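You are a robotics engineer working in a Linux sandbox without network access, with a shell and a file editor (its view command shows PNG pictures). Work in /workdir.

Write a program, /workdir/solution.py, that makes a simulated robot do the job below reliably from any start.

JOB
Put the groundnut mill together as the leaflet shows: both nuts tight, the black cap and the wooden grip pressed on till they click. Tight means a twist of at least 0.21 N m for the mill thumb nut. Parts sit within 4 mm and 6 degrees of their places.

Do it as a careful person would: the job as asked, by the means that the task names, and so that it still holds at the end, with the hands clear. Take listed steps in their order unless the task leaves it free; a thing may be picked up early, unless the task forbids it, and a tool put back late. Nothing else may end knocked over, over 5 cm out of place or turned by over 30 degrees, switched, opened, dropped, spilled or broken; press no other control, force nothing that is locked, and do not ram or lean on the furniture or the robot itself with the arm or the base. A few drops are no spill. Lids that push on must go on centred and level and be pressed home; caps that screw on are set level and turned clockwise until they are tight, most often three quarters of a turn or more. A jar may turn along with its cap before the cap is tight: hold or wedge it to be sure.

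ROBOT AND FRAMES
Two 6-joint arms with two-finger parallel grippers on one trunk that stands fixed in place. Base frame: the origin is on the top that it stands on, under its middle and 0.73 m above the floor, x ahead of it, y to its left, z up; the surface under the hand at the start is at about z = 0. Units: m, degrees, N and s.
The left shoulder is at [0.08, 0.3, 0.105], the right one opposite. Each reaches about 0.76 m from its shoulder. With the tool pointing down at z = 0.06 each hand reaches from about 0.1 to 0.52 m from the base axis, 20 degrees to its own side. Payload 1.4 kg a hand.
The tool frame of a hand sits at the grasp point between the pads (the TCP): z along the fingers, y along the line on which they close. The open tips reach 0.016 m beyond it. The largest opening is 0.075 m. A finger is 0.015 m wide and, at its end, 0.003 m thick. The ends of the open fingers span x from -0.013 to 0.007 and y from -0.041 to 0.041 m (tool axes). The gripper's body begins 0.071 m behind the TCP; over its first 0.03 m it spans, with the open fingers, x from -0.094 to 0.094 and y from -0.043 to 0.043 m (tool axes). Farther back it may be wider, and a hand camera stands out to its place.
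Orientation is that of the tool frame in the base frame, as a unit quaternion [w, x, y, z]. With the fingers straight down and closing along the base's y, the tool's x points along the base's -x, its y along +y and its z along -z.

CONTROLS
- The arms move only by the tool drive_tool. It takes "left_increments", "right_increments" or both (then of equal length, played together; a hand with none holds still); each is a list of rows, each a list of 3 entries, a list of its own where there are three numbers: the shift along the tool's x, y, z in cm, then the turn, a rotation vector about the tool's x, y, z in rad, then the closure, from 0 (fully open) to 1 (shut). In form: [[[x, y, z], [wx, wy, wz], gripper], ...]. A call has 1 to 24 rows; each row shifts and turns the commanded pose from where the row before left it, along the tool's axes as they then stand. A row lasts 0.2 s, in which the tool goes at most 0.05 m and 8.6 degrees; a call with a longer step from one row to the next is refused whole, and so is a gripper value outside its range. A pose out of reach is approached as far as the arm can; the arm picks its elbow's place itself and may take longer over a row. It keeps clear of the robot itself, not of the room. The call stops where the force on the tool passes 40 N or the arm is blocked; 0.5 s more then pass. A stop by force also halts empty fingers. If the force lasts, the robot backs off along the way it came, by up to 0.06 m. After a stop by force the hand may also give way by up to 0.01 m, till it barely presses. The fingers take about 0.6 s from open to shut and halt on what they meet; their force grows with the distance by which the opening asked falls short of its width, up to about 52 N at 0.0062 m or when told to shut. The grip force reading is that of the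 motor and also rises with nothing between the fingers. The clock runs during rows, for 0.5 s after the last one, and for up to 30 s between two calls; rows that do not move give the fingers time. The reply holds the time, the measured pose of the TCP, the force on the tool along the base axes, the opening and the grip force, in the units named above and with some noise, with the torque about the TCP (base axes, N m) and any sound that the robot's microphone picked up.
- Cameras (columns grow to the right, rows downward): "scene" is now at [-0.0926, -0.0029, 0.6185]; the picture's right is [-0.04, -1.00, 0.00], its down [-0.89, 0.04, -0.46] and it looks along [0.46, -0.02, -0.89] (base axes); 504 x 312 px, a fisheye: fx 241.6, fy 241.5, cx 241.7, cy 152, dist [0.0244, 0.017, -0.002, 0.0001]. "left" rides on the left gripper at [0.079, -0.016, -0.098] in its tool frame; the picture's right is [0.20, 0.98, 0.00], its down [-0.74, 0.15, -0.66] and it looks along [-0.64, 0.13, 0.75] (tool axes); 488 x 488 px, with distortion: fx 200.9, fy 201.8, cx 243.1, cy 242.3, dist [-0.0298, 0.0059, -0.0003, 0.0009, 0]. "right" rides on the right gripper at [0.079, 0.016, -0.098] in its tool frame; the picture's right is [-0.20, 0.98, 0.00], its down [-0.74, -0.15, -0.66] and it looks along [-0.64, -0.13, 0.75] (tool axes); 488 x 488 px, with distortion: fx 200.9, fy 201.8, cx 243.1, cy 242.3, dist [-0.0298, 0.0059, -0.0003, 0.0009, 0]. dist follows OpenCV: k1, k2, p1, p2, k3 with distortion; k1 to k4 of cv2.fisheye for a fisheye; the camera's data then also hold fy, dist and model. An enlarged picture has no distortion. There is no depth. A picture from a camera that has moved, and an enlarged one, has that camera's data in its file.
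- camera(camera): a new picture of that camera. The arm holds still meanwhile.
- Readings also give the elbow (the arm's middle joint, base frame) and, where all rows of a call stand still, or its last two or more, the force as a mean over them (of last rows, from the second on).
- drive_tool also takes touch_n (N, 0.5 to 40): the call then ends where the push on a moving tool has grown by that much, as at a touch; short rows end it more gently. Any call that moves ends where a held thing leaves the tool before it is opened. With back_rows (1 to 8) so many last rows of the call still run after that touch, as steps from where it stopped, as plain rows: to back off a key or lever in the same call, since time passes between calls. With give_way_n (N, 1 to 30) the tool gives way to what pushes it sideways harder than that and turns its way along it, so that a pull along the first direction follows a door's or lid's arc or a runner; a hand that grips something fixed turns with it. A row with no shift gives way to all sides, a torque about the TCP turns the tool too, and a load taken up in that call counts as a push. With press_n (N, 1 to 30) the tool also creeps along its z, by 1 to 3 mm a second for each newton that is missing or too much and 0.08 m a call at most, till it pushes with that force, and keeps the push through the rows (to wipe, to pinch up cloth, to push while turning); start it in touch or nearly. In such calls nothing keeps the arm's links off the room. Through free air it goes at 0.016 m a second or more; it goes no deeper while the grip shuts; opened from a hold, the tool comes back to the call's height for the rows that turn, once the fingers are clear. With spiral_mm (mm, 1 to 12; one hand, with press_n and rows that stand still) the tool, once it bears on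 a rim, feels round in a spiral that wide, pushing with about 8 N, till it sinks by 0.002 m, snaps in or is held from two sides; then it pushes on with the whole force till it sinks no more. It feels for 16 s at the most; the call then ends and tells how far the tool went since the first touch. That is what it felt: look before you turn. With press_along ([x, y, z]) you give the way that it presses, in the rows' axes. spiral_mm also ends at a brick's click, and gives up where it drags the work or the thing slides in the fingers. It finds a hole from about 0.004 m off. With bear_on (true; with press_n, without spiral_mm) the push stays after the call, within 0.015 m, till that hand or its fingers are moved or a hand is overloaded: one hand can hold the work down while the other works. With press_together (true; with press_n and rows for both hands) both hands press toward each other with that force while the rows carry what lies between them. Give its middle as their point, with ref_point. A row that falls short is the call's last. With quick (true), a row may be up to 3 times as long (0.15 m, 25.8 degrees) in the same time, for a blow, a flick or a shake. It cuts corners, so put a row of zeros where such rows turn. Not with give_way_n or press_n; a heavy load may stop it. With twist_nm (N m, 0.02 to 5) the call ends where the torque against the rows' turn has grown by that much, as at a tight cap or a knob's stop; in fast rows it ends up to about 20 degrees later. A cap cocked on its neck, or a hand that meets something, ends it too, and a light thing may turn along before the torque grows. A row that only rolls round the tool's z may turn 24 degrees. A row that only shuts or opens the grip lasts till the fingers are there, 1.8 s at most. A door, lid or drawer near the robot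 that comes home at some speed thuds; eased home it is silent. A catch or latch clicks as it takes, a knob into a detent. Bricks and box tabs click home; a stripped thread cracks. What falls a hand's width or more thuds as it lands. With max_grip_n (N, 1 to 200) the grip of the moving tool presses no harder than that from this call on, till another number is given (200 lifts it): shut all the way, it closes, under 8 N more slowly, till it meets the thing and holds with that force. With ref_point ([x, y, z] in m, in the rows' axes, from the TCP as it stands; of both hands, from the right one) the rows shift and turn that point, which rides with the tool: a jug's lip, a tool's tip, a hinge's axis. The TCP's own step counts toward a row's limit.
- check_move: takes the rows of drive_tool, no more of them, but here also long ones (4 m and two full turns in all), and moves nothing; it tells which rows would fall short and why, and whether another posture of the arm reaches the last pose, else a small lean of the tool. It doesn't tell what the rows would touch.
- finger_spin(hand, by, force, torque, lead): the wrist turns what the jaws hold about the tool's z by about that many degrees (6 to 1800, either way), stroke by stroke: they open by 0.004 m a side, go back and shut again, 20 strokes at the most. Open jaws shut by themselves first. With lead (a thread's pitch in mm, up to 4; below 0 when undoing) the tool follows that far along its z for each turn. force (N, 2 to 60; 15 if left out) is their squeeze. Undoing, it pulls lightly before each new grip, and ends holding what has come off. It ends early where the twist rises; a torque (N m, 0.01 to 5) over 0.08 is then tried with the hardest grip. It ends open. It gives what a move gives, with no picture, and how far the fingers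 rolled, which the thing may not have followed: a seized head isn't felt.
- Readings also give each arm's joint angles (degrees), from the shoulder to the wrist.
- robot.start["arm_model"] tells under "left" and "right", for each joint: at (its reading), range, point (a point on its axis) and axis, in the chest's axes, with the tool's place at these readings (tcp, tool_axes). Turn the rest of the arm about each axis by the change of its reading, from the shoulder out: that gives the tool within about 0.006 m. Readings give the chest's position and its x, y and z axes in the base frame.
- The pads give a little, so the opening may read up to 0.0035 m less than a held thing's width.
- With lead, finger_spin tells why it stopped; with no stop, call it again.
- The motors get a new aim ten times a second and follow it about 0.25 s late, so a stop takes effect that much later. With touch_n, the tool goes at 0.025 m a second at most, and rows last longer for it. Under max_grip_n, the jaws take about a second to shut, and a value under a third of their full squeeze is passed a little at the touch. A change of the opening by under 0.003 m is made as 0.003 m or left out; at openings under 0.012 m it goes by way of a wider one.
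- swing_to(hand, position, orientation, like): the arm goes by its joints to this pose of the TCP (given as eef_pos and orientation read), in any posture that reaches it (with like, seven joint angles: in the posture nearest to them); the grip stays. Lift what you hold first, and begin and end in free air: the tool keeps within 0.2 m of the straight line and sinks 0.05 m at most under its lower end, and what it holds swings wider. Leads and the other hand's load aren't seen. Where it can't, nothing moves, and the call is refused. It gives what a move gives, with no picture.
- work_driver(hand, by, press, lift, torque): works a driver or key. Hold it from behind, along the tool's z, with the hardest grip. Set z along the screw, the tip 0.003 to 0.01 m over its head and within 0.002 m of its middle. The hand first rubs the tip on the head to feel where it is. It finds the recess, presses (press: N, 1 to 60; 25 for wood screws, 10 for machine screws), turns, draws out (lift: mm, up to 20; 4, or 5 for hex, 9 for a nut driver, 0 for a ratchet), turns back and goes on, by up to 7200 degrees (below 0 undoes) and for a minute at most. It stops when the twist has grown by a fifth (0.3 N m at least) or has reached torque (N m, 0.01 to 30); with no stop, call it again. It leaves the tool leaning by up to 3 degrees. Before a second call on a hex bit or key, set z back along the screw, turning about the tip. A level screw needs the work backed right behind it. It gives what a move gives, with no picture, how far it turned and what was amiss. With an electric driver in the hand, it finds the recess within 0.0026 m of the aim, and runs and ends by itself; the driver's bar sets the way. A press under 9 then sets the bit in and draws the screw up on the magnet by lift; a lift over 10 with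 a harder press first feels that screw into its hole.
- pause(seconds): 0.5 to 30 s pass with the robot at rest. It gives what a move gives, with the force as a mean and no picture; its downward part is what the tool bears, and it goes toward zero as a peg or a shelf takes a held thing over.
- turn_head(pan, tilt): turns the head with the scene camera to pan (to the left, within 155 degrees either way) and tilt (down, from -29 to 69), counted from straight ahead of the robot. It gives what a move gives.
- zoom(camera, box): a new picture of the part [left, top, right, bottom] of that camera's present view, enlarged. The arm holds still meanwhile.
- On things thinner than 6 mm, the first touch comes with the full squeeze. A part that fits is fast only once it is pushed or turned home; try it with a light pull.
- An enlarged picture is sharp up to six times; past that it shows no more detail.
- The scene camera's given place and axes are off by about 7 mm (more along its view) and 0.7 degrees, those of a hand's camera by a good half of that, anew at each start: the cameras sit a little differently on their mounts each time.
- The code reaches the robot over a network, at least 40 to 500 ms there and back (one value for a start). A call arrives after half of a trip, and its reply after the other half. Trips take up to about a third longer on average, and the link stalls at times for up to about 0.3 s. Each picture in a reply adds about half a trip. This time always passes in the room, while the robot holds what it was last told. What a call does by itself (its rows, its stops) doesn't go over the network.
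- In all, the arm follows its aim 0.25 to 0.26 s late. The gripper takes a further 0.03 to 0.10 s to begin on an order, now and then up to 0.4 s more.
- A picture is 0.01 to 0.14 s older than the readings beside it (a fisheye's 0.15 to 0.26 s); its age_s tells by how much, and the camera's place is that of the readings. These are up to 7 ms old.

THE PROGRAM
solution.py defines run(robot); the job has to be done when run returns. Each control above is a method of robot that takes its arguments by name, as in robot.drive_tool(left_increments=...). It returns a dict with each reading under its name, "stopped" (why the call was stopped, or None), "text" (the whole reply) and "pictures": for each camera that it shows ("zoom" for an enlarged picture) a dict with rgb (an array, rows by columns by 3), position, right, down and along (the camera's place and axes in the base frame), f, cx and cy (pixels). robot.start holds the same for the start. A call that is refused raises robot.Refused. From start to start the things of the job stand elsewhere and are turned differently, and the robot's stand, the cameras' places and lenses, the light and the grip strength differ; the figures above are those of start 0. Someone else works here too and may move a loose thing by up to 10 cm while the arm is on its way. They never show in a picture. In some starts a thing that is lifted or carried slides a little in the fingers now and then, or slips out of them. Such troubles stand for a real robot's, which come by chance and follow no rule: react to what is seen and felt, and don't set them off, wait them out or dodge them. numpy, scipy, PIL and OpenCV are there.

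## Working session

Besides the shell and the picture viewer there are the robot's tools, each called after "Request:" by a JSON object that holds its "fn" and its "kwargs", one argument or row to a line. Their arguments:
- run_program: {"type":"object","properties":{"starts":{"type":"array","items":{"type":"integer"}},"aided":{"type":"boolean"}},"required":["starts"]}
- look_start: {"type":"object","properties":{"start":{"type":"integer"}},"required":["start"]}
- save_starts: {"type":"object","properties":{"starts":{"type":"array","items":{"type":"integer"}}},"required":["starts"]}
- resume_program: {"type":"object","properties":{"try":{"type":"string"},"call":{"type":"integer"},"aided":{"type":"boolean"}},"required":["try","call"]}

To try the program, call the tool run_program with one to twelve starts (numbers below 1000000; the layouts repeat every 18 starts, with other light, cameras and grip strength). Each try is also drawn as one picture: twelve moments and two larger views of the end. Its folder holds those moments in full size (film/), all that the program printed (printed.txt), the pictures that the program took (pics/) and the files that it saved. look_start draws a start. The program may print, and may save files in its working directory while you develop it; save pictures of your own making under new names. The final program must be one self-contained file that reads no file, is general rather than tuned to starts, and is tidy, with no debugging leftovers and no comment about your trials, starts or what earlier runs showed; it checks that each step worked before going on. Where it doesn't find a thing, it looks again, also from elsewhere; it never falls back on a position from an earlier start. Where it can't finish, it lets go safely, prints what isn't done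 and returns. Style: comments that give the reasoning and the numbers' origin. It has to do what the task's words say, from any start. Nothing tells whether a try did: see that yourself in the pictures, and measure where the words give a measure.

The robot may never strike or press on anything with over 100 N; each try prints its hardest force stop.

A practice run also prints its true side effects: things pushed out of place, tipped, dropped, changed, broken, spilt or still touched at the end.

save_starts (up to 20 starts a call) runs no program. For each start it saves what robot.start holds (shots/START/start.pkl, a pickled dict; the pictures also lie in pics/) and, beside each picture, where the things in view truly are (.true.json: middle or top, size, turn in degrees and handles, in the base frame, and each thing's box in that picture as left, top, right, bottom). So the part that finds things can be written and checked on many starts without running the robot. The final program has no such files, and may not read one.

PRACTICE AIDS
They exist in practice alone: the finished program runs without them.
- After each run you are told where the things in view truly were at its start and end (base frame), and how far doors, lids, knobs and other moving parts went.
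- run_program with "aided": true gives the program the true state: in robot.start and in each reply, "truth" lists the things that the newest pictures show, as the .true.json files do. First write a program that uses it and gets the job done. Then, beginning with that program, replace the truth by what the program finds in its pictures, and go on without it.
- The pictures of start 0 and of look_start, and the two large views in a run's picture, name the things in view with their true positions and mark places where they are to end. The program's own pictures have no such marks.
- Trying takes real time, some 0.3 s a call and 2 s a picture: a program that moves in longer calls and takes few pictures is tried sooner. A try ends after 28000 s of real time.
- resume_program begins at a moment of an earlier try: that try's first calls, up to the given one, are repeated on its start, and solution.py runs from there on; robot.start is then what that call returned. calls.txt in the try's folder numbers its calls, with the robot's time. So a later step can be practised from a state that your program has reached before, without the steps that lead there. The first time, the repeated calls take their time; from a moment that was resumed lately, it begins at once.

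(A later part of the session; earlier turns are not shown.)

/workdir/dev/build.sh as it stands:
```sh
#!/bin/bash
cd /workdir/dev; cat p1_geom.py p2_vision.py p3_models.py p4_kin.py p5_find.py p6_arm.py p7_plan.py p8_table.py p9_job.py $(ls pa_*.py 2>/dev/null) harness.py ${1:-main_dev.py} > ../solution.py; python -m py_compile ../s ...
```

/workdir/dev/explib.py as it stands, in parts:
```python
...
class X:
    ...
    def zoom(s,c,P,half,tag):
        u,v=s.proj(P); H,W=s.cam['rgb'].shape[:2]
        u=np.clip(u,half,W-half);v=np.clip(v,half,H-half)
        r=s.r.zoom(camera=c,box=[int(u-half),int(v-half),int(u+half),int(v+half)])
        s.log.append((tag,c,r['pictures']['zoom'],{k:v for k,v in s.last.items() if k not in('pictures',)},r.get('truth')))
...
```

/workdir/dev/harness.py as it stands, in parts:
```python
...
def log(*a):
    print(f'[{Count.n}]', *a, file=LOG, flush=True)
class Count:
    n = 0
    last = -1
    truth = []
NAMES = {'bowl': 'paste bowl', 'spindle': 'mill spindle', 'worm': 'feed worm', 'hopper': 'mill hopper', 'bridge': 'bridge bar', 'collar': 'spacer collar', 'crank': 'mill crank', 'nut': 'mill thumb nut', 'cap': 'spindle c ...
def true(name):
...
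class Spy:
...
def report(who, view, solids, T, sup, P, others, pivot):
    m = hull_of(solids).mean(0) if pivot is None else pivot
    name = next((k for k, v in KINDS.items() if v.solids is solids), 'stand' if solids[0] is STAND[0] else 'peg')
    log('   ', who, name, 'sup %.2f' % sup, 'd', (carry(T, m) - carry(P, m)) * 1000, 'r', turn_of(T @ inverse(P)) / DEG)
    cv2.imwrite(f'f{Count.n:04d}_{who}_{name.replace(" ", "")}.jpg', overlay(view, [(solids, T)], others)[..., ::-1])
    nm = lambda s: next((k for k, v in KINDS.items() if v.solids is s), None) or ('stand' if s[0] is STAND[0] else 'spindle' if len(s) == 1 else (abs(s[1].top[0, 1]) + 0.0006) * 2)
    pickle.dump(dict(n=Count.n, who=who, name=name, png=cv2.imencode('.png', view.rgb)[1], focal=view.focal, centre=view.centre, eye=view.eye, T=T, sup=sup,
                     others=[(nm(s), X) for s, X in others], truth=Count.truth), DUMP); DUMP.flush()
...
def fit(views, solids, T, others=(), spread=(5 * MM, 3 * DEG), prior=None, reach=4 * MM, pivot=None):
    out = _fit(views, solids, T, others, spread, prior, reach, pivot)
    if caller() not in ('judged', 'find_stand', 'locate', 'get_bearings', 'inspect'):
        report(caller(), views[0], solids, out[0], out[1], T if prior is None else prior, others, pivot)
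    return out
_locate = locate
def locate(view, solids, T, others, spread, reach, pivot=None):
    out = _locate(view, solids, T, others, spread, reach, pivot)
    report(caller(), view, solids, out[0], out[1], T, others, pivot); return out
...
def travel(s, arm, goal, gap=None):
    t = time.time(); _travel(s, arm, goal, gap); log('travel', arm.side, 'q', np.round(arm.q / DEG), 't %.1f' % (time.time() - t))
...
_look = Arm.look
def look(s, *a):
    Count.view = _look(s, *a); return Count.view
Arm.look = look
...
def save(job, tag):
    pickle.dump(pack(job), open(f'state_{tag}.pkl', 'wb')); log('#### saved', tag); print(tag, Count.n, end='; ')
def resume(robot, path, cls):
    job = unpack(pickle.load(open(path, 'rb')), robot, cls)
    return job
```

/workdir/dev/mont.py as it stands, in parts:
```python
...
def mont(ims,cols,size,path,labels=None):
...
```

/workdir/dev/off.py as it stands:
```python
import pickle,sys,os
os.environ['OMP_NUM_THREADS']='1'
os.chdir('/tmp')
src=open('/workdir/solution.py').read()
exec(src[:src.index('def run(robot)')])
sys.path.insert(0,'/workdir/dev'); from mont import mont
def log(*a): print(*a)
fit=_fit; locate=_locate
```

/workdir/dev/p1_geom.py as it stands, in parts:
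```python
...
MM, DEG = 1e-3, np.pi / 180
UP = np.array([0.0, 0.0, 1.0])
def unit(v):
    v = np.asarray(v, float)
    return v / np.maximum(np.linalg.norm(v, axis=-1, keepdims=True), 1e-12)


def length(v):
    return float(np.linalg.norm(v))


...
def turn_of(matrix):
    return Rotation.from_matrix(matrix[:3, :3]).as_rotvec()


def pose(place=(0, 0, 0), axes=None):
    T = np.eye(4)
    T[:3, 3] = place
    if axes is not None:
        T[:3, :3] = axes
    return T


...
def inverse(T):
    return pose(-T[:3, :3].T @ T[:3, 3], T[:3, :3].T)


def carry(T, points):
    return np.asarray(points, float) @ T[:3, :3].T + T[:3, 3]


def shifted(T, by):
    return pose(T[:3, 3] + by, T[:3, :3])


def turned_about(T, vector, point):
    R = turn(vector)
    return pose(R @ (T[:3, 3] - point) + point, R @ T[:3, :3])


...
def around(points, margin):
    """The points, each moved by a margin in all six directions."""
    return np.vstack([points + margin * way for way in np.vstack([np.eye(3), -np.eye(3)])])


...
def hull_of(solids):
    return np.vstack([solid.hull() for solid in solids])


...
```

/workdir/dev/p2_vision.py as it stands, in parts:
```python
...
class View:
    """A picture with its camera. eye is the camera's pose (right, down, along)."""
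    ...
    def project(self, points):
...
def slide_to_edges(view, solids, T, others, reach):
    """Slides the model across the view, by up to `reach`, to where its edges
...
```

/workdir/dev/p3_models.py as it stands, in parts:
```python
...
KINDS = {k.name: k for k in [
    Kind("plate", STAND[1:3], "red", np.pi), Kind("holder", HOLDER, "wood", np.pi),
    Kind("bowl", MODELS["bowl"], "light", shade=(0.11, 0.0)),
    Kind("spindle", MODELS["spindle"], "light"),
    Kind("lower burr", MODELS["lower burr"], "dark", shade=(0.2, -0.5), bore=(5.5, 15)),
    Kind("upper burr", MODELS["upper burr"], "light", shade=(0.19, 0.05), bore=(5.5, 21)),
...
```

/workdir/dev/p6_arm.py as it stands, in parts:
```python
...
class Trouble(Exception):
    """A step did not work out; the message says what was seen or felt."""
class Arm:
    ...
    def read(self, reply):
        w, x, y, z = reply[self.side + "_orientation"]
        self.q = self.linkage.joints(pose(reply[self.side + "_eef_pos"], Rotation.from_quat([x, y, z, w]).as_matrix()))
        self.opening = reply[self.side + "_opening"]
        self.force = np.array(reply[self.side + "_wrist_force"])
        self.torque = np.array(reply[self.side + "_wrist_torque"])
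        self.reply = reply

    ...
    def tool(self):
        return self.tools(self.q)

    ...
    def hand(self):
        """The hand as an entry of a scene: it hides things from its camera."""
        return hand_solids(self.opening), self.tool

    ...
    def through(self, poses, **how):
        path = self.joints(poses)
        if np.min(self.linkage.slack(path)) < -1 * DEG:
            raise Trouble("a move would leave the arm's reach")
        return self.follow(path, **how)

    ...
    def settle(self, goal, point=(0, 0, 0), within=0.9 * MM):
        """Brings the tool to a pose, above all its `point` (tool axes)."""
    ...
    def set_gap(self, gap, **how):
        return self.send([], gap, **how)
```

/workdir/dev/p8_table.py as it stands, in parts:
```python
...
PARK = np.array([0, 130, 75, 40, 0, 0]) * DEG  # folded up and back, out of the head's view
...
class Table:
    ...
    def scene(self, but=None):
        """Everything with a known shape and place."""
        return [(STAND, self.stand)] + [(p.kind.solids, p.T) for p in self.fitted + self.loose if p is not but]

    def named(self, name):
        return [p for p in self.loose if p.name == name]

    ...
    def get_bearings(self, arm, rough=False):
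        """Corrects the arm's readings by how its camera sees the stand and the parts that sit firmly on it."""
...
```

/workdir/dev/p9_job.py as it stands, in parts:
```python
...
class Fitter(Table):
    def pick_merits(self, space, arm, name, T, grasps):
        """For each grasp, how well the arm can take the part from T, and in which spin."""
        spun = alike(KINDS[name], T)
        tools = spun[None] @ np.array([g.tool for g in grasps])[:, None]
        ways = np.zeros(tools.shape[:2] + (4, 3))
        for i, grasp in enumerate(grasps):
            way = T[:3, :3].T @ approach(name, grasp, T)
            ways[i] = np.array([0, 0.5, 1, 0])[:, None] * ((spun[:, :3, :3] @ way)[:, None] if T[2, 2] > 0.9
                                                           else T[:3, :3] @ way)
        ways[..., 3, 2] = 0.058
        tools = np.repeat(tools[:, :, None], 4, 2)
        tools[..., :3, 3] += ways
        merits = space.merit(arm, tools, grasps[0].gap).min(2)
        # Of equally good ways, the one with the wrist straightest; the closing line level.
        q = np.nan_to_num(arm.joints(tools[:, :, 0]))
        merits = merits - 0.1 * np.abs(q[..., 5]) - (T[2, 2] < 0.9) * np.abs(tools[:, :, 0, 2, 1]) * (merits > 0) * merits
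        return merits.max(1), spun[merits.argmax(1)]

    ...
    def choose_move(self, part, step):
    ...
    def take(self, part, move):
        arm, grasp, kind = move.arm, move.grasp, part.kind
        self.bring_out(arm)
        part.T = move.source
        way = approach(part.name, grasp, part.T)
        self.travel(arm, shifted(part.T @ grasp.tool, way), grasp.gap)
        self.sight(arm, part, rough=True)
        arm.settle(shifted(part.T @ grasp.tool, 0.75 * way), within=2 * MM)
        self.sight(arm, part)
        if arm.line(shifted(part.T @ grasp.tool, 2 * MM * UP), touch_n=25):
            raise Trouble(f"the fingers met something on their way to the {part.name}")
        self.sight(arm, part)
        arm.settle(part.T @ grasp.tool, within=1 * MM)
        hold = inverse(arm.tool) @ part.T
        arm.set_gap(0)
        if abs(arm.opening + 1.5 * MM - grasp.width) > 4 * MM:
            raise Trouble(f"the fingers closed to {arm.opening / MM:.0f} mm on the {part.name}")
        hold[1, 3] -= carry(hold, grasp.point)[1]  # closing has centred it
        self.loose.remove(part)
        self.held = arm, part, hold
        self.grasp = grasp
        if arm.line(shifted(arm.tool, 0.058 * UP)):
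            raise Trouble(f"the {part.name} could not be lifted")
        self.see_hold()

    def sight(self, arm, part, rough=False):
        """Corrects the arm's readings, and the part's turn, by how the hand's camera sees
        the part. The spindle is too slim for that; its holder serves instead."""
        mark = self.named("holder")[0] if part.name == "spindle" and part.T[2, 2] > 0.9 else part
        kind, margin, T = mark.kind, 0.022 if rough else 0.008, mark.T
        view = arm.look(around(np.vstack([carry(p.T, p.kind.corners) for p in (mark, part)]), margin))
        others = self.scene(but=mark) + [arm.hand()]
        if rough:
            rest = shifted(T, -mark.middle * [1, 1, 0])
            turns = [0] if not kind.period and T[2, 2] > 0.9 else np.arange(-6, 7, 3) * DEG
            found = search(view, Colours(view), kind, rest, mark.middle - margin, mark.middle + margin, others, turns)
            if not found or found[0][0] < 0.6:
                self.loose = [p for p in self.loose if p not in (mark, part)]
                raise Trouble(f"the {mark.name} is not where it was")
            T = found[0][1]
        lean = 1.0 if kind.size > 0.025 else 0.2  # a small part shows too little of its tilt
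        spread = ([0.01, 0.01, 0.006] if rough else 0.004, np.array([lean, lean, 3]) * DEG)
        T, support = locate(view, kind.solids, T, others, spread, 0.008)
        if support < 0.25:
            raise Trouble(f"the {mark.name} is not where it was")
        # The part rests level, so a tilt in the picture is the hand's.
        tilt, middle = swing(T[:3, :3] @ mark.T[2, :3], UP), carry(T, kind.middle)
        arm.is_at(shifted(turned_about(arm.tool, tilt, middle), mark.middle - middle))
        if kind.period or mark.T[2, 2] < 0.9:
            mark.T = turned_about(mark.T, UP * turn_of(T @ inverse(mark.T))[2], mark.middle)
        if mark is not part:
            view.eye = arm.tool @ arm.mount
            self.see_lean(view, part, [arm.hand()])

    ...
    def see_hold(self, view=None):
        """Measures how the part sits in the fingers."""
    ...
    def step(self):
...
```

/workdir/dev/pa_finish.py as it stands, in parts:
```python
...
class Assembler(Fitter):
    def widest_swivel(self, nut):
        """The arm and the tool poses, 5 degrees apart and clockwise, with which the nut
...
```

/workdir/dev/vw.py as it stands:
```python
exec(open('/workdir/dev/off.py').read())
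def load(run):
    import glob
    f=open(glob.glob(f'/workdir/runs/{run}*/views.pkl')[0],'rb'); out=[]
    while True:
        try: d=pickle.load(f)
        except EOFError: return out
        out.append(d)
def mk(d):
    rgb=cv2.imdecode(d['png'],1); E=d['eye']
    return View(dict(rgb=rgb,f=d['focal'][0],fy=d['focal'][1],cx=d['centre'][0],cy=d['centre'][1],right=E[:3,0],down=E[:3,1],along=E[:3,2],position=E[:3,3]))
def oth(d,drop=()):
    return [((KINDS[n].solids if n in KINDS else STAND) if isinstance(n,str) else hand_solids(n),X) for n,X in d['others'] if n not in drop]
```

View /tmp/m.png

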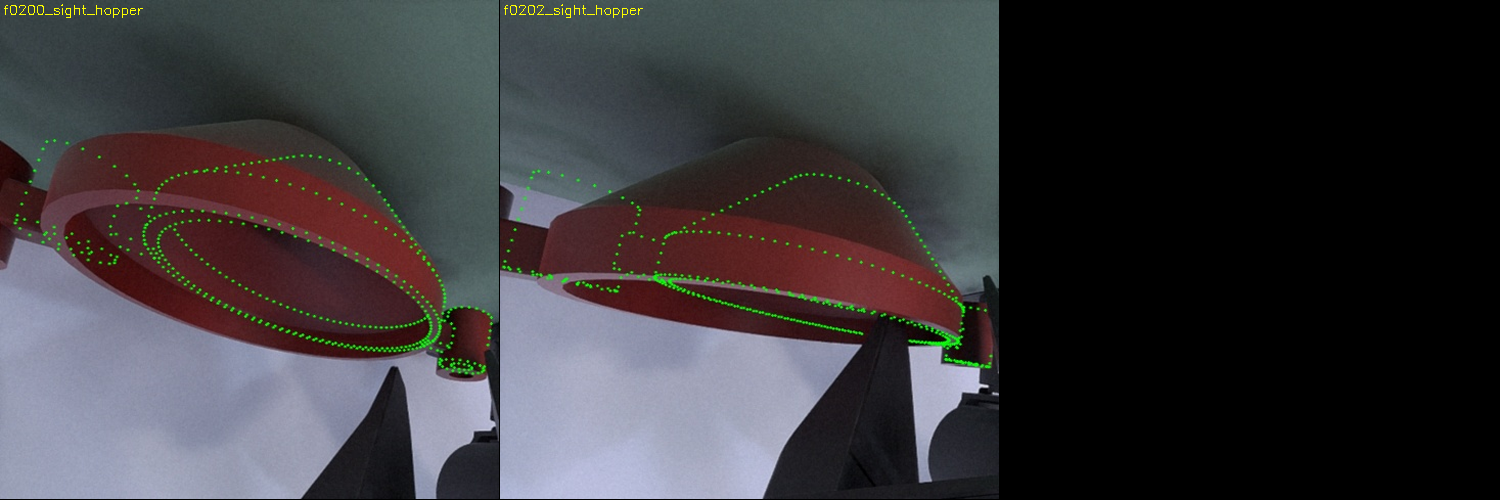

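```bash
cd /workdir/dev; ./lg 026_start0 524 530 "see_hold|   sag" | cut -c1-150; python - <<'E'
import glob,json
fs=sorted(glob.glob('/workdir/runs/026_start0/pics/*zoom.png'))
print([f.split('/')[-1][:3] for f in fs[-48:]])
E
./pic 026_start0 500 3 pics/646_zoom.p pics/643_zoom.p; cp /tmp/m.png /tmp/a.png; ./pic 026_start1 500 3 f0117 f0120 f0122; python -c "
import cv2,numpy as np
cv2.imwrite('/tmp/m.png',np.vstack([cv2.imread('/tmp/a.png'),cv2.imread('/tmp/m.png')]))"
```

```text
[524] drive r 6 [349.6 -47. 227.3] F [-6 -2 -6] M [ 0.07 -0.03 0.02] o 44.0 
[524] #### saved 9t
[524] TRUE [('nut', '[355, -52, 169] yaw -42 tilt 0 [355, 92, 169] yaw 48 tilt 0'), ('nut', '[355, -52, 169] yaw -42 tilt 0 [355, 92, 169] yaw 48 tilt
[524] === TAKE collar left merit 0.46 at [ 245.81 -284.15 14.99] head -70 tilt 43 -> head -40 tilt 43 pt [ 0. 0. 19.] twist 0
[525] drive r 24 [ 310.5 -306. 535.1] F [ 0 2 -3] M [-0.01 0.09 -0.02] o 74.8 
[525] travel right q [ -9. 129. 76. 37. 10. 7.] t 3.1
[526] drive l 24 [ 401.4 -102.1 275.5] F [-6 6 -6] M [-0.06 -0.07 -0.06] o 40.0 
[527] drive l 17 [ 250.1 -274.6 61. ] F [-1 4 1] M [0.06 0.01 0. ] o 40.0 
[527] travel left q [-72. 40. 42. 45. 2. -4.] t 5.0
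[528] TROUBLE the collar is not where it was
[529] drive l 1 [ 250. -274.7 60.8] F [-3 10 -1] M [ 0.06 -0.01 0.01] o 51.9 
[530] drive l 24 [443.1 30.2 369.9] F [ 4 -3 6] M [0.03 0.1 0.02] o 75.0 
['454', '456', '458', '464', '466', '470', '472', '474', '478', '481', '487', '489', '583', '588', '589', '590', '591', '592', '593', '596', '600', '601', '602', '603', '604', '605', '609', '613', '614', '615', '616', '617', '618', '621', '625', '626', '627', '628', '629', '630', '633', '638', '639', '640', '641', '642', '643', '646']
2
3
```

View /tmp/m.png

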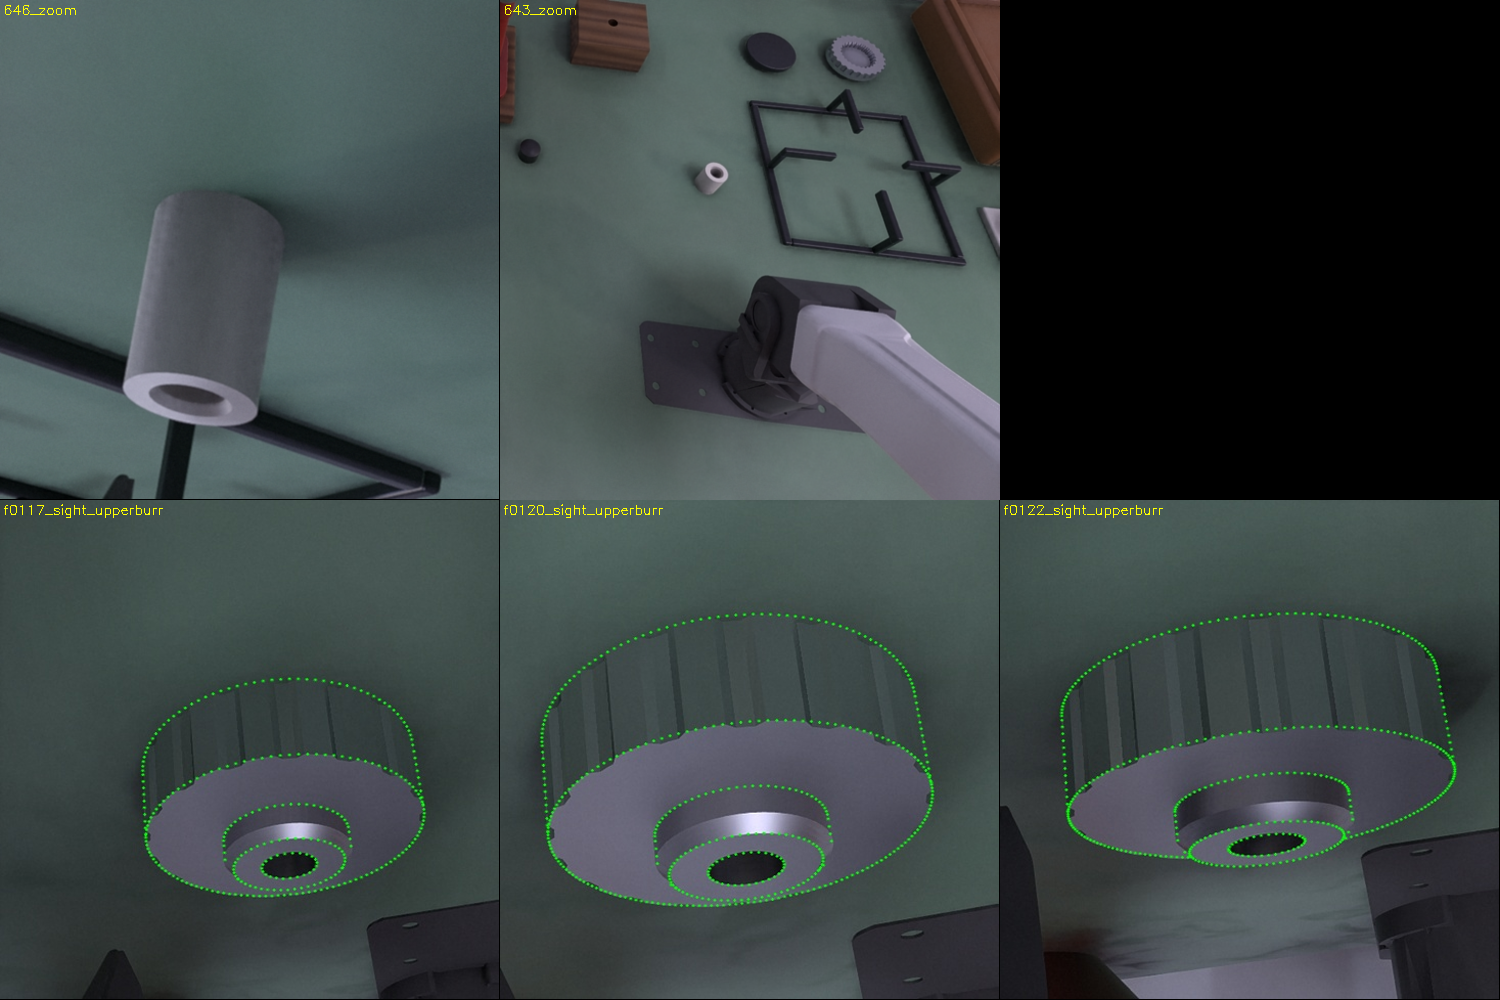

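```bash
cd /workdir/dev; python - <<'E'
s=open('p2_vision.py').read()
a=s.index('def locate(')
s=s[:a]+'''def locate(view, solids, T, others, spread, reach, pivot=None, wide=False):
    """Fits a model that may be up to `reach` from T: across the view, and if the
    search is `wide`, along it too. Returns its pose and support."""
    hull = carry(T, hull_of(solids))
    line = hull.mean(0) - view.eye[:3, 3]
    # Depths are so close together that the model's outline moves by about 1.5 mm from one to the next.
    count = int(reach / length(line) * np.ptp(hull, axis=0).max() / (3 * MM)) + 1 if wide else 0
    slid = sorted((slide_to_edges(view, solids, shifted(T, unit(line) * reach * n / max(count, 1)), others, reach)
                   for n in range(-count, count + 1)), key=lambda start: -start[1])
    return max((fit([view], solids, start, others, spread, T, 3 * MM, pivot)[:2]
                for start in [T] + [start for start, _ in slid[:3]]), key=lambda f: f[1])
'''
open('p2_vision.py','w').write(s)
s=open('harness.py').read()
s=s.replace('''def locate(view, solids, T, others, spread, reach, pivot=None):
    out = _locate(view, solids, T, others, spread, reach, pivot)''','''def locate(view, solids, T, others, spread, reach, pivot=None, wide=False):
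    out = _locate(view, solids, T, others, spread, reach, pivot, wide)''')
s=s.replace("T=T, sup=sup,","T=T, sup=sup, P=P, arm=Count.arm,")
s=s.replace("    Count.view = _look(s, *a); return","    Count.view = _look(s, *a); Count.arm = (s.side, s.q.copy(), s.linkage.tool(s.q), s.mount, s.opening); return")
s=s.replace("    last = -1\n","    last = -1\n    arm = None\n")
open('harness.py','w').write(s)
E
./build.sh; cat > t30.py <<'E'
exec(open('/workdir/dev/vw.py').read())
import json,time
rng=np.random.default_rng(0)
cases=[]
for run in('026_start0','026_start1'):
    seen=set()
    for d in load(run):
        if d['who']=='sight' and (d['name'],d['n']//12) not in seen and not any((d['name'],k) in seen for k in (d['n']//12-1,)):
            seen.add((d['name'],d['n']//12)); cases.append((d['name'],d['n'],mk(d),d['T'],oth(d),d['sup']))
j=json.load(open('/workdir/runs/026_start0/pics/646_zoom.json')); j['rgb']=cv2.imread('/workdir/runs/026_start0/pics/646_zoom.png')[...,::-1]
cases.append(('collar',0,View(j),pose((0.243,-0.285,0)),[],0))
for name,n,v,T,o,sup in cases:
    k=KINDS[name]; res=[]; t=time.time()
    for i in range(4):
        P=turned_about(shifted(T,rng.uniform(-1,1,3)*[.016,.016,.008]*(i>0)),rng.normal(size=3)*[1,1,2.5]*DEG*(i>0),carry(T,k.middle))
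        lean=1.0 if k.size>0.025 else 0.5
        X,s=locate(v,k.solids,P,o,([0.012,0.012,0.008],np.array([lean,lean,4])*DEG),0.028,wide=True)
        res.append('%.2f(%.1f)'%(s,length(carry(X,k.middle)-carry(T,k.middle))*1000))
    # somewhere else: false support
    P=shifted(T,v.eye[:3,0]*(2*k.size+0.03)); s=locate(v,k.solids,P,o,([0.012,0.012,0.008],np.array([lean,lean,4])*DEG),0.028,wide=True)[1]
    print(name,n,'%.2f'%sup,res,'false %.2f'%s,'t %.1f'%((time.time()-t)/5))
E
python t30.py
```

```text
bowl 18 0.66 ['0.66(0.0)', '0.66(0.0)', '0.66(0.0)', '0.67(0.0)'] false 0.18 t 1.1
holder 51 0.79 ['0.80(0.1)', '0.79(0.2)', '0.79(0.2)', '0.77(0.1)'] false 0.28 t 0.2
lower burr 84 0.57 ['0.57(0.0)', '0.58(0.0)', '0.58(0.0)', '0.58(0.0)'] false 0.00 t 0.4
upper burr 123 0.49 ['0.49(0.0)', '0.49(0.1)', '0.49(0.0)', '0.49(0.1)'] false 0.11 t 0.5
worm 162 0.47 ['0.66(1.2)', '0.65(1.2)', '0.67(1.2)', '0.61(1.0)'] false 0.00 t 0.2
hopper 197 0.28 ['0.72(28.4)', '0.43(34.3)', '0.37(23.5)', '0.35(18.2)'] false 0.00 t 1.1
hopper 223 0.70 ['0.70(0.0)', '0.70(0.0)', '0.70(0.0)', '0.70(0.0)'] false 0.03 t 1.3
bridge 254 0.65 ['0.65(0.0)', '0.65(0.0)', '0.65(0.1)', '0.65(0.0)'] false 0.09 t 0.8
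nut 300 0.41 ['0.46(0.1)', '0.47(0.1)', '0.45(0.1)', '0.43(0.2)'] false 0.10 t 0.3
nut 406 0.46 ['0.46(0.0)', '0.46(0.1)', '0.47(0.1)', '0.47(0.1)'] false 0.00 t 0.3
bowl 18 0.74 ['0.74(0.0)', '0.74(0.0)', '0.74(0.0)', '0.74(0.0)'] false 0.16 t 1.2
holder 52 0.87 ['0.87(0.0)', '0.82(0.3)', '0.87(0.0)', '0.87(0.1)'] false 0.25 t 0.2
lower burr 87 0.64 ['0.64(0.0)', '0.65(0.0)', '0.65(0.0)', '0.64(0.0)'] false 0.21 t 0.4
upper burr 117 0.51 ['0.51(0.0)', '0.51(0.0)', '0.51(0.0)', '0.51(0.0)'] false 0.00 t 0.5
collar 0 0.00 ['0.76(11.3)', '0.76(11.3)', '0.76(11.3)', '0.76(11.3)'] false 0.00 t 0.2
```

```bash
cd /workdir/dev; cat > t31.py <<'E'
exec(open('/workdir/dev/vw.py').read())
import json,glob
# raw camera poses against poses implied by true part places
for run in('026_start0','026_start1'):
    raws=[]
    for f in sorted(glob.glob(f'/workdir/runs/{run}/pics/*zoom.json')):
        j=json.load(open(f)); raws.append((j['f'],j['cx'],pose(j['position'],np.array([j['right'],j['down'],j['along']]).T)))
    seen=set()
    for d in load(run):
        if d['who'] not in('sight','get_bearings') or d['n'] in seen: continue
        seen.add(d['n'])
        nm={'holder':'spindle holder','stand':'mill stand'}.get(d['name']) or NAMES[d['name']]
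        tr=[t for t in d['truth'] if t['name']==nm]
        raw=min((r for r in raws if abs(r[0]-d['focal'][0])<1e-3 and abs(r[1]-d['centre'][0])<1e-3),key=lambda r:length(r[2][:3,3]-d['eye'][:3,3]))[2]
        T=d['T']
        if d['name']=='hopper' and d['n']==197: T=locate(mk(d),KINDS['hopper'].solids,T,oth(d),([0.012,0.012,0.008],np.array([1,1,4])*DEG),0.028,wide=True)[0]; print(tr)
        Traw=raw@inverse(d['eye'])@T
        m=KINDS[d['name']].middle if d['name']!='stand' else np.array([0,0,.089])
        if not tr: continue
        e=min((carry(Traw,m)-t['centre'] for t in tr),key=length)
        if d['who']=='sight' or d['n']%5==0: print(d['n'],d['name'],np.round(carry(Traw,m)*1000),'raw seen-true',np.round(e*1000),'tilt',np.round(Traw[:2,2]/DEG,1),'cam',np.round(raw[:3,2],1))
E
python t31.py | awk '$2!="stand" && $2==p {next} {p=$2; print}' | cut -c1-220
```

```text
18 bowl [412. 285.  14.] raw seen-true [ 7.  2. -3.] tilt [ 0.1 -1.5] cam [ 0.9  0.2 -0.4]
40 stand [362.  16.  88.] raw seen-true [ 7. -4. -1.] tilt [-0.3 -0.5] cam [ 0.8 -0.3 -0.5]
51 holder [ 427. -177.   27.] raw seen-true [ 9. 13.  4.] tilt [-2.8 -4.1] cam [ 0.9  0.1 -0.3]
80 stand [356.  41. 102.] raw seen-true [ 1. 21. 13.] tilt [-0.3 -5. ] cam [ 0.8  0.6 -0.2]
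84 lower burr [155. -45.  11.] raw seen-true [ 2. -8.  3.] tilt [-0.7  0.7] cam [ 0.5 -0.8 -0.3]
115 stand [364.  18.  89.] raw seen-true [ 9. -2.  0.] tilt [-0.9 -0.5] cam [ 0.8 -0.5 -0.2]
123 upper burr [ 243. -186.   16.] raw seen-true [ 0. -8.  5.] tilt [-0.5  0.7] cam [ 0.5 -0.8 -0.3]
145 stand [363.  17.  90.] raw seen-true [ 8. -3.  1.] tilt [-1.1 -0.4] cam [ 0.8 -0.5 -0.3]
150 stand [364.  18.  90.] raw seen-true [ 9. -2.  1.] tilt [-0.9 -0.5] cam [ 0.8 -0.5 -0.3]
162 worm [ 385. -262.   19.] raw seen-true [1. 3. 2.] tilt [ 1.7 -4.4] cam [ 0.5  0.9 -0.2]
175 stand [353.  43. 100.] raw seen-true [-2. 23. 11.] tilt [-0.2 -4.5] cam [ 0.5  0.8 -0.2]
180 stand [352.  41.  99.] raw seen-true [-3. 21. 10.] tilt [-0.1 -4.6] cam [ 0.5  0.9 -0.1]
195 stand [354.  43. 102.] raw seen-true [-1. 23. 13.] tilt [-0.2 -5. ] cam [ 0.8  0.6 -0.2]
[{'name': 'mill hopper', 'centre': [0.219, 0.271, 0.026], 'size': [0.166, 0.106, 0.052], 'yaw': -176.0, 'tilt': 0, 'foot_top_z': [0.0, 0.052]}]
197 hopper [205. 288.  41.] raw seen-true [-14.  17.  15.] tilt [ 2.2 -3.5] cam [-0.6  0.8 -0.1]
254 bridge [136.  85.   9.] raw seen-true [ 9. -4.  2.] tilt [-1.1 -0.3] cam [ 0.9 -0.1 -0.4]
270 stand [362.  18.  89.] raw seen-true [ 7. -2. -0.] tilt [-1.1 -0.4] cam [ 0.7 -0.7 -0.4]
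300 nut [ 451. -320.   16.] raw seen-true [ 1. -2.  6.] tilt [-1.5 -4.2] cam [ 0.9  0.3 -0.2]
330 stand [349.  39.  92.] raw seen-true [-6. 19.  3.] tilt [ 0.3 -4.8] cam [ 0.6  0.7 -0.2]
406 nut [ 350. -150.   15.] raw seen-true [ 4. -5.  5.] tilt [-0.7 -0.4] cam [ 0.8 -0.5 -0.4]
430 stand [365.  21.  89.] raw seen-true [10.  1. -0.] tilt [-1.  -0.5] cam [ 0.8 -0.5 -0.3]
440 stand [357.  37. 102.] raw seen-true [ 2. 17. 13.] tilt [-1.2 -4.6] cam [ 0.9  0.4 -0.3]
18 bowl [405. 245.  18.] raw seen-true [-3.  0.  1.] tilt [-0.6  4.9] cam [ 0.9  0.  -0.4]
40 stand [349.  22.  91.] raw seen-true [-6.  2.  2.] tilt [2.  5.5] cam [ 0.8 -0.3 -0.5]
50 stand [348.  28.  96.] raw seen-true [-7.  8.  7.] tilt [ 1.9 -2.5] cam [ 0.7  0.6 -0.3]
52 holder [ 462. -187.   27.] raw seen-true [ 1. 10.  4.] tilt [ 0.  -2.9] cam [ 0.9  0.  -0.4]
75 stand [351.  25.  97.] raw seen-true [-4.  5.  8.] tilt [ 1.8 -2.5] cam [ 0.7  0.6 -0.3]
87 lower burr [ 172. -158.   17.] raw seen-true [-14.  -1.   9.] tilt [5.5 3.5] cam [ 0.3 -0.9 -0.3]
100 stand [343.   7.  93.] raw seen-true [-12. -13.   4.] tilt [3.  5.4] cam [ 0.7 -0.6 -0.3]
117 upper burr [ 97. 111.  24.] raw seen-true [-10.   1.  13.] tilt [ 3.6 -1.6] cam [ 0.1  1.  -0.3]
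```

```bash
cd /workdir/dev; cat > t32.py <<'E'
exec(open('/workdir/dev/vw.py').read())
ims=[];lab=[]
D={d['n']:d for d in load('026_start0') if d['who']=='get_bearings'}
def crop(v,P,r):
    u=v.project(P)[0]; k=v.focal[0]*r/length(P-v.eye[:3,3])
    M=np.array([[-1,0,u[0]+k],[0,-1,u[1]+k]])*(200/k)
    return cv2.warpAffine(v.rgb,M,(400,400),flags=cv2.INTER_CUBIC),k
for n in (113,187,274,297,336,430):
    d=D[n]; v=mk(d); im,k=crop(v,carry(d['T'],[0,0,0.2]),0.022); ims.append(im); lab.append(f'{n} {k:.0f} {v.rgb.shape[0]}')
for n in (113,270):
    d=D[n]; v=mk(d); im,k=crop(v,carry(d['T'],[0.018,-0.129,0.015]),0.022); ims.append(im); lab.append(f'{n} {k:.0f}')
mont(ims,4,380,'/tmp/m.png',lab)
E
python t32.py
```

```text
(no output)
```

View /tmp/m.png

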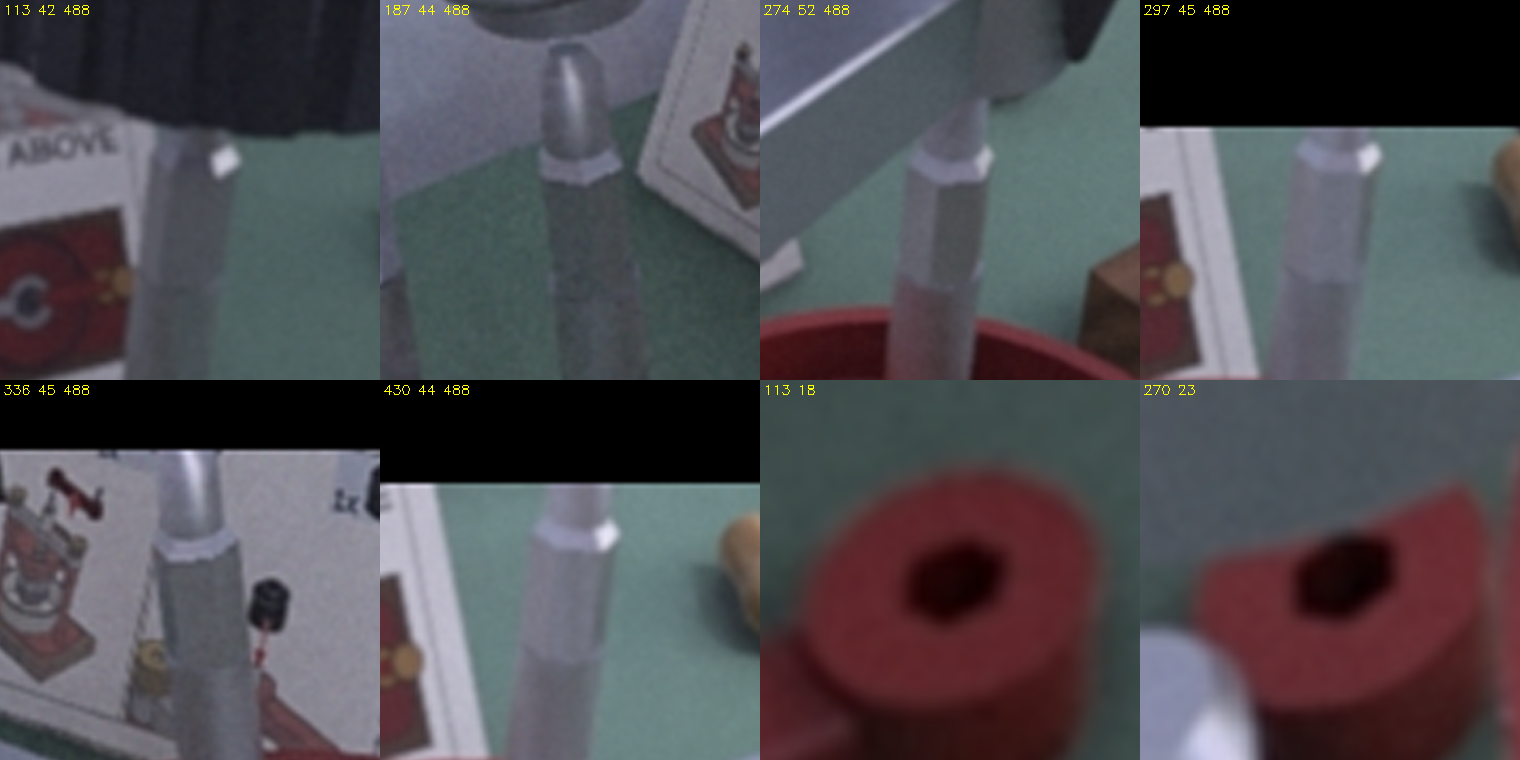

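```bash
cd /workdir/dev; python - <<'E'
s=open('p9_job.py').read()
a=s.index('    def sight(self'); b=s.index('        # The part rests level')
s=s[:a]+'''    def sight(self, arm, part, rough=False):
        """Corrects the arm's readings, and the part's turn, by how the hand's camera sees
        the part. The spindle is too slim for that; its holder serves instead."""
        mark = self.named("holder")[0] if part.name == "spindle" and part.T[2, 2] > 0.9 else part
        kind, reach = mark.kind, 0.032 if rough else 0.008  # far from the mill a hand is up to 25 mm off
        view = arm.look(around(np.vstack([carry(p.T, p.kind.corners) for p in (mark, part)]), reach))
        lean = 1.0 if kind.size > 0.025 else 0.5 if rough else 0.2  # a small part shows too little of its tilt
        T, support = locate(view, kind.solids, mark.T, self.scene(but=mark) + [arm.hand()],
                            (0.4 * reach, np.array([lean, lean, 4]) * DEG), reach, wide=rough)
        if support < (0.35 if rough else 0.3):
            self.loose = [p for p in self.loose if p not in (mark, part)]
            raise Trouble(f"the {mark.name} is not where it was")
'''+s[b:]
s=s.replace('''        self.travel(arm, shifted(part.T @ grasp.tool, way), grasp.gap)''','''        self.travel(arm, shifted(part.T @ grasp.tool, 1.3 * way), grasp.gap)''')
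s=s.replace("np.array([0, 0.5, 1, 0])[:, None]","np.array([0, 0.6, 1.3, 0])[:, None]")
s=s.replace('''        if arm.line(shifted(arm.tool, 0.058 * UP)):
            raise Trouble(f"the {part.name} could not be lifted")
        self.see_hold()
''','''        stopped = arm.line(shifted(arm.tool, 0.058 * UP))
        self.see_hold()
        if stopped:
            raise Trouble(f"the {part.name} could not be lifted")
''')
open('p9_job.py','w').write(s)
E
cat > main_x.py <<'E'
def run(robot):
    robot = Spy(robot)
    try:
        job = resume(robot, '/workdir/runs/026_start0/state_9t.pkl', Assembler)
        nut = job.fitted[-1]
        arm, tools = job.widest_swivel(nut)
        def tr(tag):
            arm.look(around(carry(nut.T, nut.kind.corners), 0.03))
            log('  NUT', tag, 'hand %.1f' % (turn_of(arm.tool @ inverse(start))[2] / DEG), [(t['yaw'], t['centre'][2]) for t in Count.truth if t['name'] == 'mill thumb nut' and t['centre'][1] < 0], [t['yaw'] for t in Count.truth if t['name'] == 'mill stand'], arm.torque)
        def swivel(by, step, **how):
            T = arm.tool
            return arm.through([turned_about(T, a * DEG * UP, nut.T[:3, 3]) for a in np.linspace(0, by, int(abs(by) / step) + 1)[1:]], **how)
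        arm.line(shifted(tools[14], 0.012 * UP)); job.get_bearings(arm); arm.settle(tools[14]); job.get_bearings(arm); arm.settle(tools[14])
        start = arm.tool
        tr('start')
        swivel(60, 6, gap=0); tr('loosened')
        for tw in (0.1, 0.2, 0.3, 0.4, 0.5, 0.6):
            arm.set_gap(0.044); arm.settle(tools[4])
            tr('regrip')
            s = swivel(-44, 2, gap=0, twist_nm=tw); tr(f'twist {tw} {bool(s)}')
        arm.set_gap(0.044); tr('open')
        arm.line(shifted(arm.tool, 0.04 * UP))
        job.step(); save(job, 10)
        arm = max(job.arms, key=lambda a: np.abs(a.q - PARK).max())
        for k in range(2):
            view = arm.look(around(carry(job.fitted[1].T, [[0, 0, 0.167]]), (10 + 10 * k) * MM))
            report('hex', view, job.fitted[1].kind.solids, job.fitted[1].T, 0, job.fitted[1].T, [], None)
        part = job.named('crank')[0]; move = job.choose_move(part, 10); job.take(part, move)
        view = move.arm.look(around(carry(move.arm.tool @ job.held[2], [[0, 0, 0.012]]), 14 * MM))
        report('socket', view, part.kind.solids, move.arm.tool @ job.held[2], 0, part.T, [], None)
    except Exception:
        log(traceback.format_exc()); print(traceback.format_exc()[-400:])
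E
./build.sh main_x.py
```

```text
(no output)
```

Request:
{"fn": "resume_program", "kwargs": {
  "try": "026_start0",
  "call": 524,
  "aided": true
}}

```text
start 0: the program ran to its end; ended at 1272 s after 99 calls; force stops 0; side effects: ml crank is still touched; picture: runs/027_start0/film.png
truly, at the start (base frame, m): paste bowl middle [0.405, 0.283, 0.017], turned -98.0 degrees; mill spindle middle [0.418, -0.19, 0.1], turned -92.0 degrees; lower burr middle [0.153, -0.037, 0.008], turned 146.0 degrees; upper burr middle [0.243, -0.178, 0.011], turned -37.0 degrees; feed worm middle [0.384, -0.265, 0.017], turned 147.0 degrees; mill hopper middle [0.219, 0.271, 0.026], turned -176.0 degrees; bridge bar middle [0.127, 0.089, 0.007], turned 143.0 degrees; spacer collar middle [0.243, -0.285, 0.015], turned 36.0 degrees; mill crank middle [0.477, 0.083, 0.021], turned 99.0 degrees; mill thumb nut middle [0.346, -0.145, 0.01], turned -18.0 degrees; mill thumb nut middle [0.45, -0.318, 0.01], turned 32.0 degrees; spindle cap middle [0.256, -0.098, 0.01], turned -14.0 degrees; crank grip middle [0.603, -0.266, 0.014], turned -25.0 degrees; little burner cap middle [0.425, -0.385, 0.008], turned -90.0 degrees; spindle holder middle [0.418, -0.19, 0.023], turned -92.0 degrees; burner crown middle [0.425, -0.48, 0.011], turned -90.0 degrees
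truly, at the end (base frame, m): paste bowl middle [0.355, 0.021, 0.047], turned -128.0 degrees; lower burr middle [0.355, 0.02, 0.07], turned 177.0 degrees; upper burr middle [0.355, 0.02, 0.088], turned -9.0 degrees; feed worm middle [0.355, 0.02, 0.115], turned 141.0 degrees; mill hopper middle [0.355, 0.021, 0.12], turned 90.0 degrees; bridge bar middle [0.355, 0.02, 0.153], turned 90.0 degrees; spacer collar middle [0.354, 0.019, 0.175], turned 73.0 degrees; mill crank middle [0.473, 0.084, 0.072], turned 99.0 degrees; mill thumb nut middle [0.355, -0.052, 0.169], turned -46.0 degrees; mill thumb nut middle [0.355, 0.092, 0.169], turned 48.0 degrees; spindle cap middle [0.256, -0.098, 0.01], turned -14.0 degrees; crank grip middle [0.603, -0.266, 0.014], turned -25.0 degrees; mill stand middle [0.355, 0.02, 0.089], turned -90.0 degrees; leaflet middle [0.634, 0.094, 0.133], turned -88.0 degrees; spindle holder middle [0.418, -0.19, 0.023], turned -92.0 degrees; little burner cap middle [0.425, -0.385, 0.008], turned -90.0 degrees
10 609;
```

```bash
cd /workdir/dev; ./lg 027 0 999 "  drive|get_bearings|see_hold|travel|   sag|see_lean|see_peg" | cut -c1-160
```

```text
[536] NUT start hand -0.0 [(-42.0, 0.169)] [-90.0] [ 0.13 -0.05 -0.02]
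[538] NUT loosened hand 60.8 [(13.0, 0.17)] [-90.0] [-0.09 -0.46 -0.1 ]
[544] NUT regrip hand 50.4 [(13.0, 0.17)] [-90.0] [ 0.12 -0.03 -0.02]
[546] NUT twist 0.1 True hand 30.8 [(-16.0, 0.17)] [-90.0] [ 0.14 -0.04 -0.14]
[552] NUT regrip hand 49.7 [(-16.0, 0.17)] [-90.0] [0.01 0.02 0.09]
[554] NUT twist 0.2 True hand 15.9 [(-33.0, 0.169)] [-90.0] [-0.07 -0.09 -0.09]
[557] NUT regrip hand 50.4 [(-33.0, 0.169)] [-90.0] [-0.01 -0.09 -0.07]
[559] NUT twist 0.3 True hand 47.8 [(-37.0, 0.169)] [-90.0] [-0.08 -0.18 0.02]
[563] NUT regrip hand 50.6 [(-37.0, 0.169)] [-90.0] [ 0.01 -0.05 -0.08]
[565] NUT twist 0.4 True hand 48.7 [(-41.0, 0.169)] [-90.0] [-0.09 -0.27 0. ]
[569] NUT regrip hand 50.7 [(-41.0, 0.169)] [-90.0] [-0.03 -0.08 -0.09]
[571] NUT twist 0.5 True hand 46.5 [(-44.0, 0.169)] [-90.0] [-0.08 -0.24 -0.03]
[574] NUT regrip hand 50.4 [(-44.0, 0.169)] [-90.0] [ 0.02 -0.11 -0.06]
[576] NUT twist 0.6 True hand 44.7 [(-46.0, 0.169)] [-90.0] [-0.01 -0.17 -0.1 ]
[578] NUT open hand 44.8 [(-46.0, 0.169)] [-90.0] [ 0. -0.01 -0.08]
[579] === TAKE collar left merit 0.46 at [ 245.81 -284.15 14.99] head -70 tilt 43 -> head -40 tilt 43 pt [ 0. 0. 19.] twist 0
[583] sight collar sup 0.74 d [-7.89 -5.63 8.28] r [-0.74 0.4 0. ]
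[585] sight collar sup 0.74 d [ 0.49 -0.31 -0.12] r [-0.16 -0. 0.03]
[587] sight collar sup 0.77 d [ 0.71 0.05 -0.93] r [-0.17 0.15 -0.01]
[596] OBS collar origin-stand [ 4.67 3.74 237.75] lean [-0.01 -0.69] yaw -39.1 mid [359.67 24.99 252.75] TRUE [360, 23, 253] yaw 72 tilt 2
[598] PEG [ 0.22 0.22 -0.01]
[598] OBS collar origin-stand [ 1.34 0.3 222.71] lean [-0.14 -0.62] yaw -39.4 mid [356.31 21.56 237.71] TRUE [356, 21, 238] yaw 72 tilt 2
[601] PEG [ 0.82 -0.09 -0. ]
[601] OBS collar origin-stand [ -0.27 0.3 219.79] lean [ 0.04 -0.85] yaw -39.3 mid [354.75 21.5 234.78] TRUE [355, 21, 235] yaw 72 tilt 1
[603] OBS collar origin-stand [ -1.07 1.82 208.63] lean [ 1.03 -2.19] yaw -39.4 mid [354.21 22.67 223.62] TRUE [354, 22, 224] yaw 72 tilt 1
[603] SUNK 8.4
[605] OBS collar origin-stand [ -2.11 -1.34 161.33] lean [ 0.27 -0.77] yaw -39.6 mid [352.96 19.89 176.33] TRUE [353, 20, 177] yaw 72 tilt 1
[605] LOWERED -0.7
[609] INSPECT collar sup 0.66 [-1.79 -0.52 1.01] [ 0.17 -0.11]
[609] #### saved 10
[610] hex spindle sup 0.00 d [0. 0. 0.] r [0. 0. 0.]
[611] hex spindle sup 0.00 d [0. 0. 0.] r [0. 0. 0.]
[611] === TAKE crank left merit 0.78 at [476.26 86.69 20.53] head -57 tilt 39 -> head 24 tilt 39 pt [0. 0. 8.] twist 0
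[613] sight crank sup 0.68 d [-0.4 -4.62 -0.84] r [ 0.08 -0.69 -0.18]
[616] sight crank sup 0.60 d [-0.16 -0.26 0.1 ] r [ 0.13 -0.46 0.04]
[618] sight crank sup 0.51 d [-0.6 -1.91 0.25] r [0.01 0.32 0.04]
[623] socket crank sup 0.00 d [-3.94 1.01 53.63] r [0.87 2.57 0.7 ]
```

```bash
cd /workdir/dev
cat > t33.py <<'E'
exec(open('/workdir/dev/vw.py').read())
ims=[];lab=[]
for d in load('027'):
    if d['who'] in('hex','socket') or d['n']in(613,618,616): ims.append(mk(d).rgb[::-1,::-1]); lab.append(str(d['n'])+str([t['yaw'] for t in d['truth'] if t['name']=='mill spindle']))
mont(ims,3,488,'/tmp/m.png',lab)
E
python t33.py
```

```text
(no output)
```

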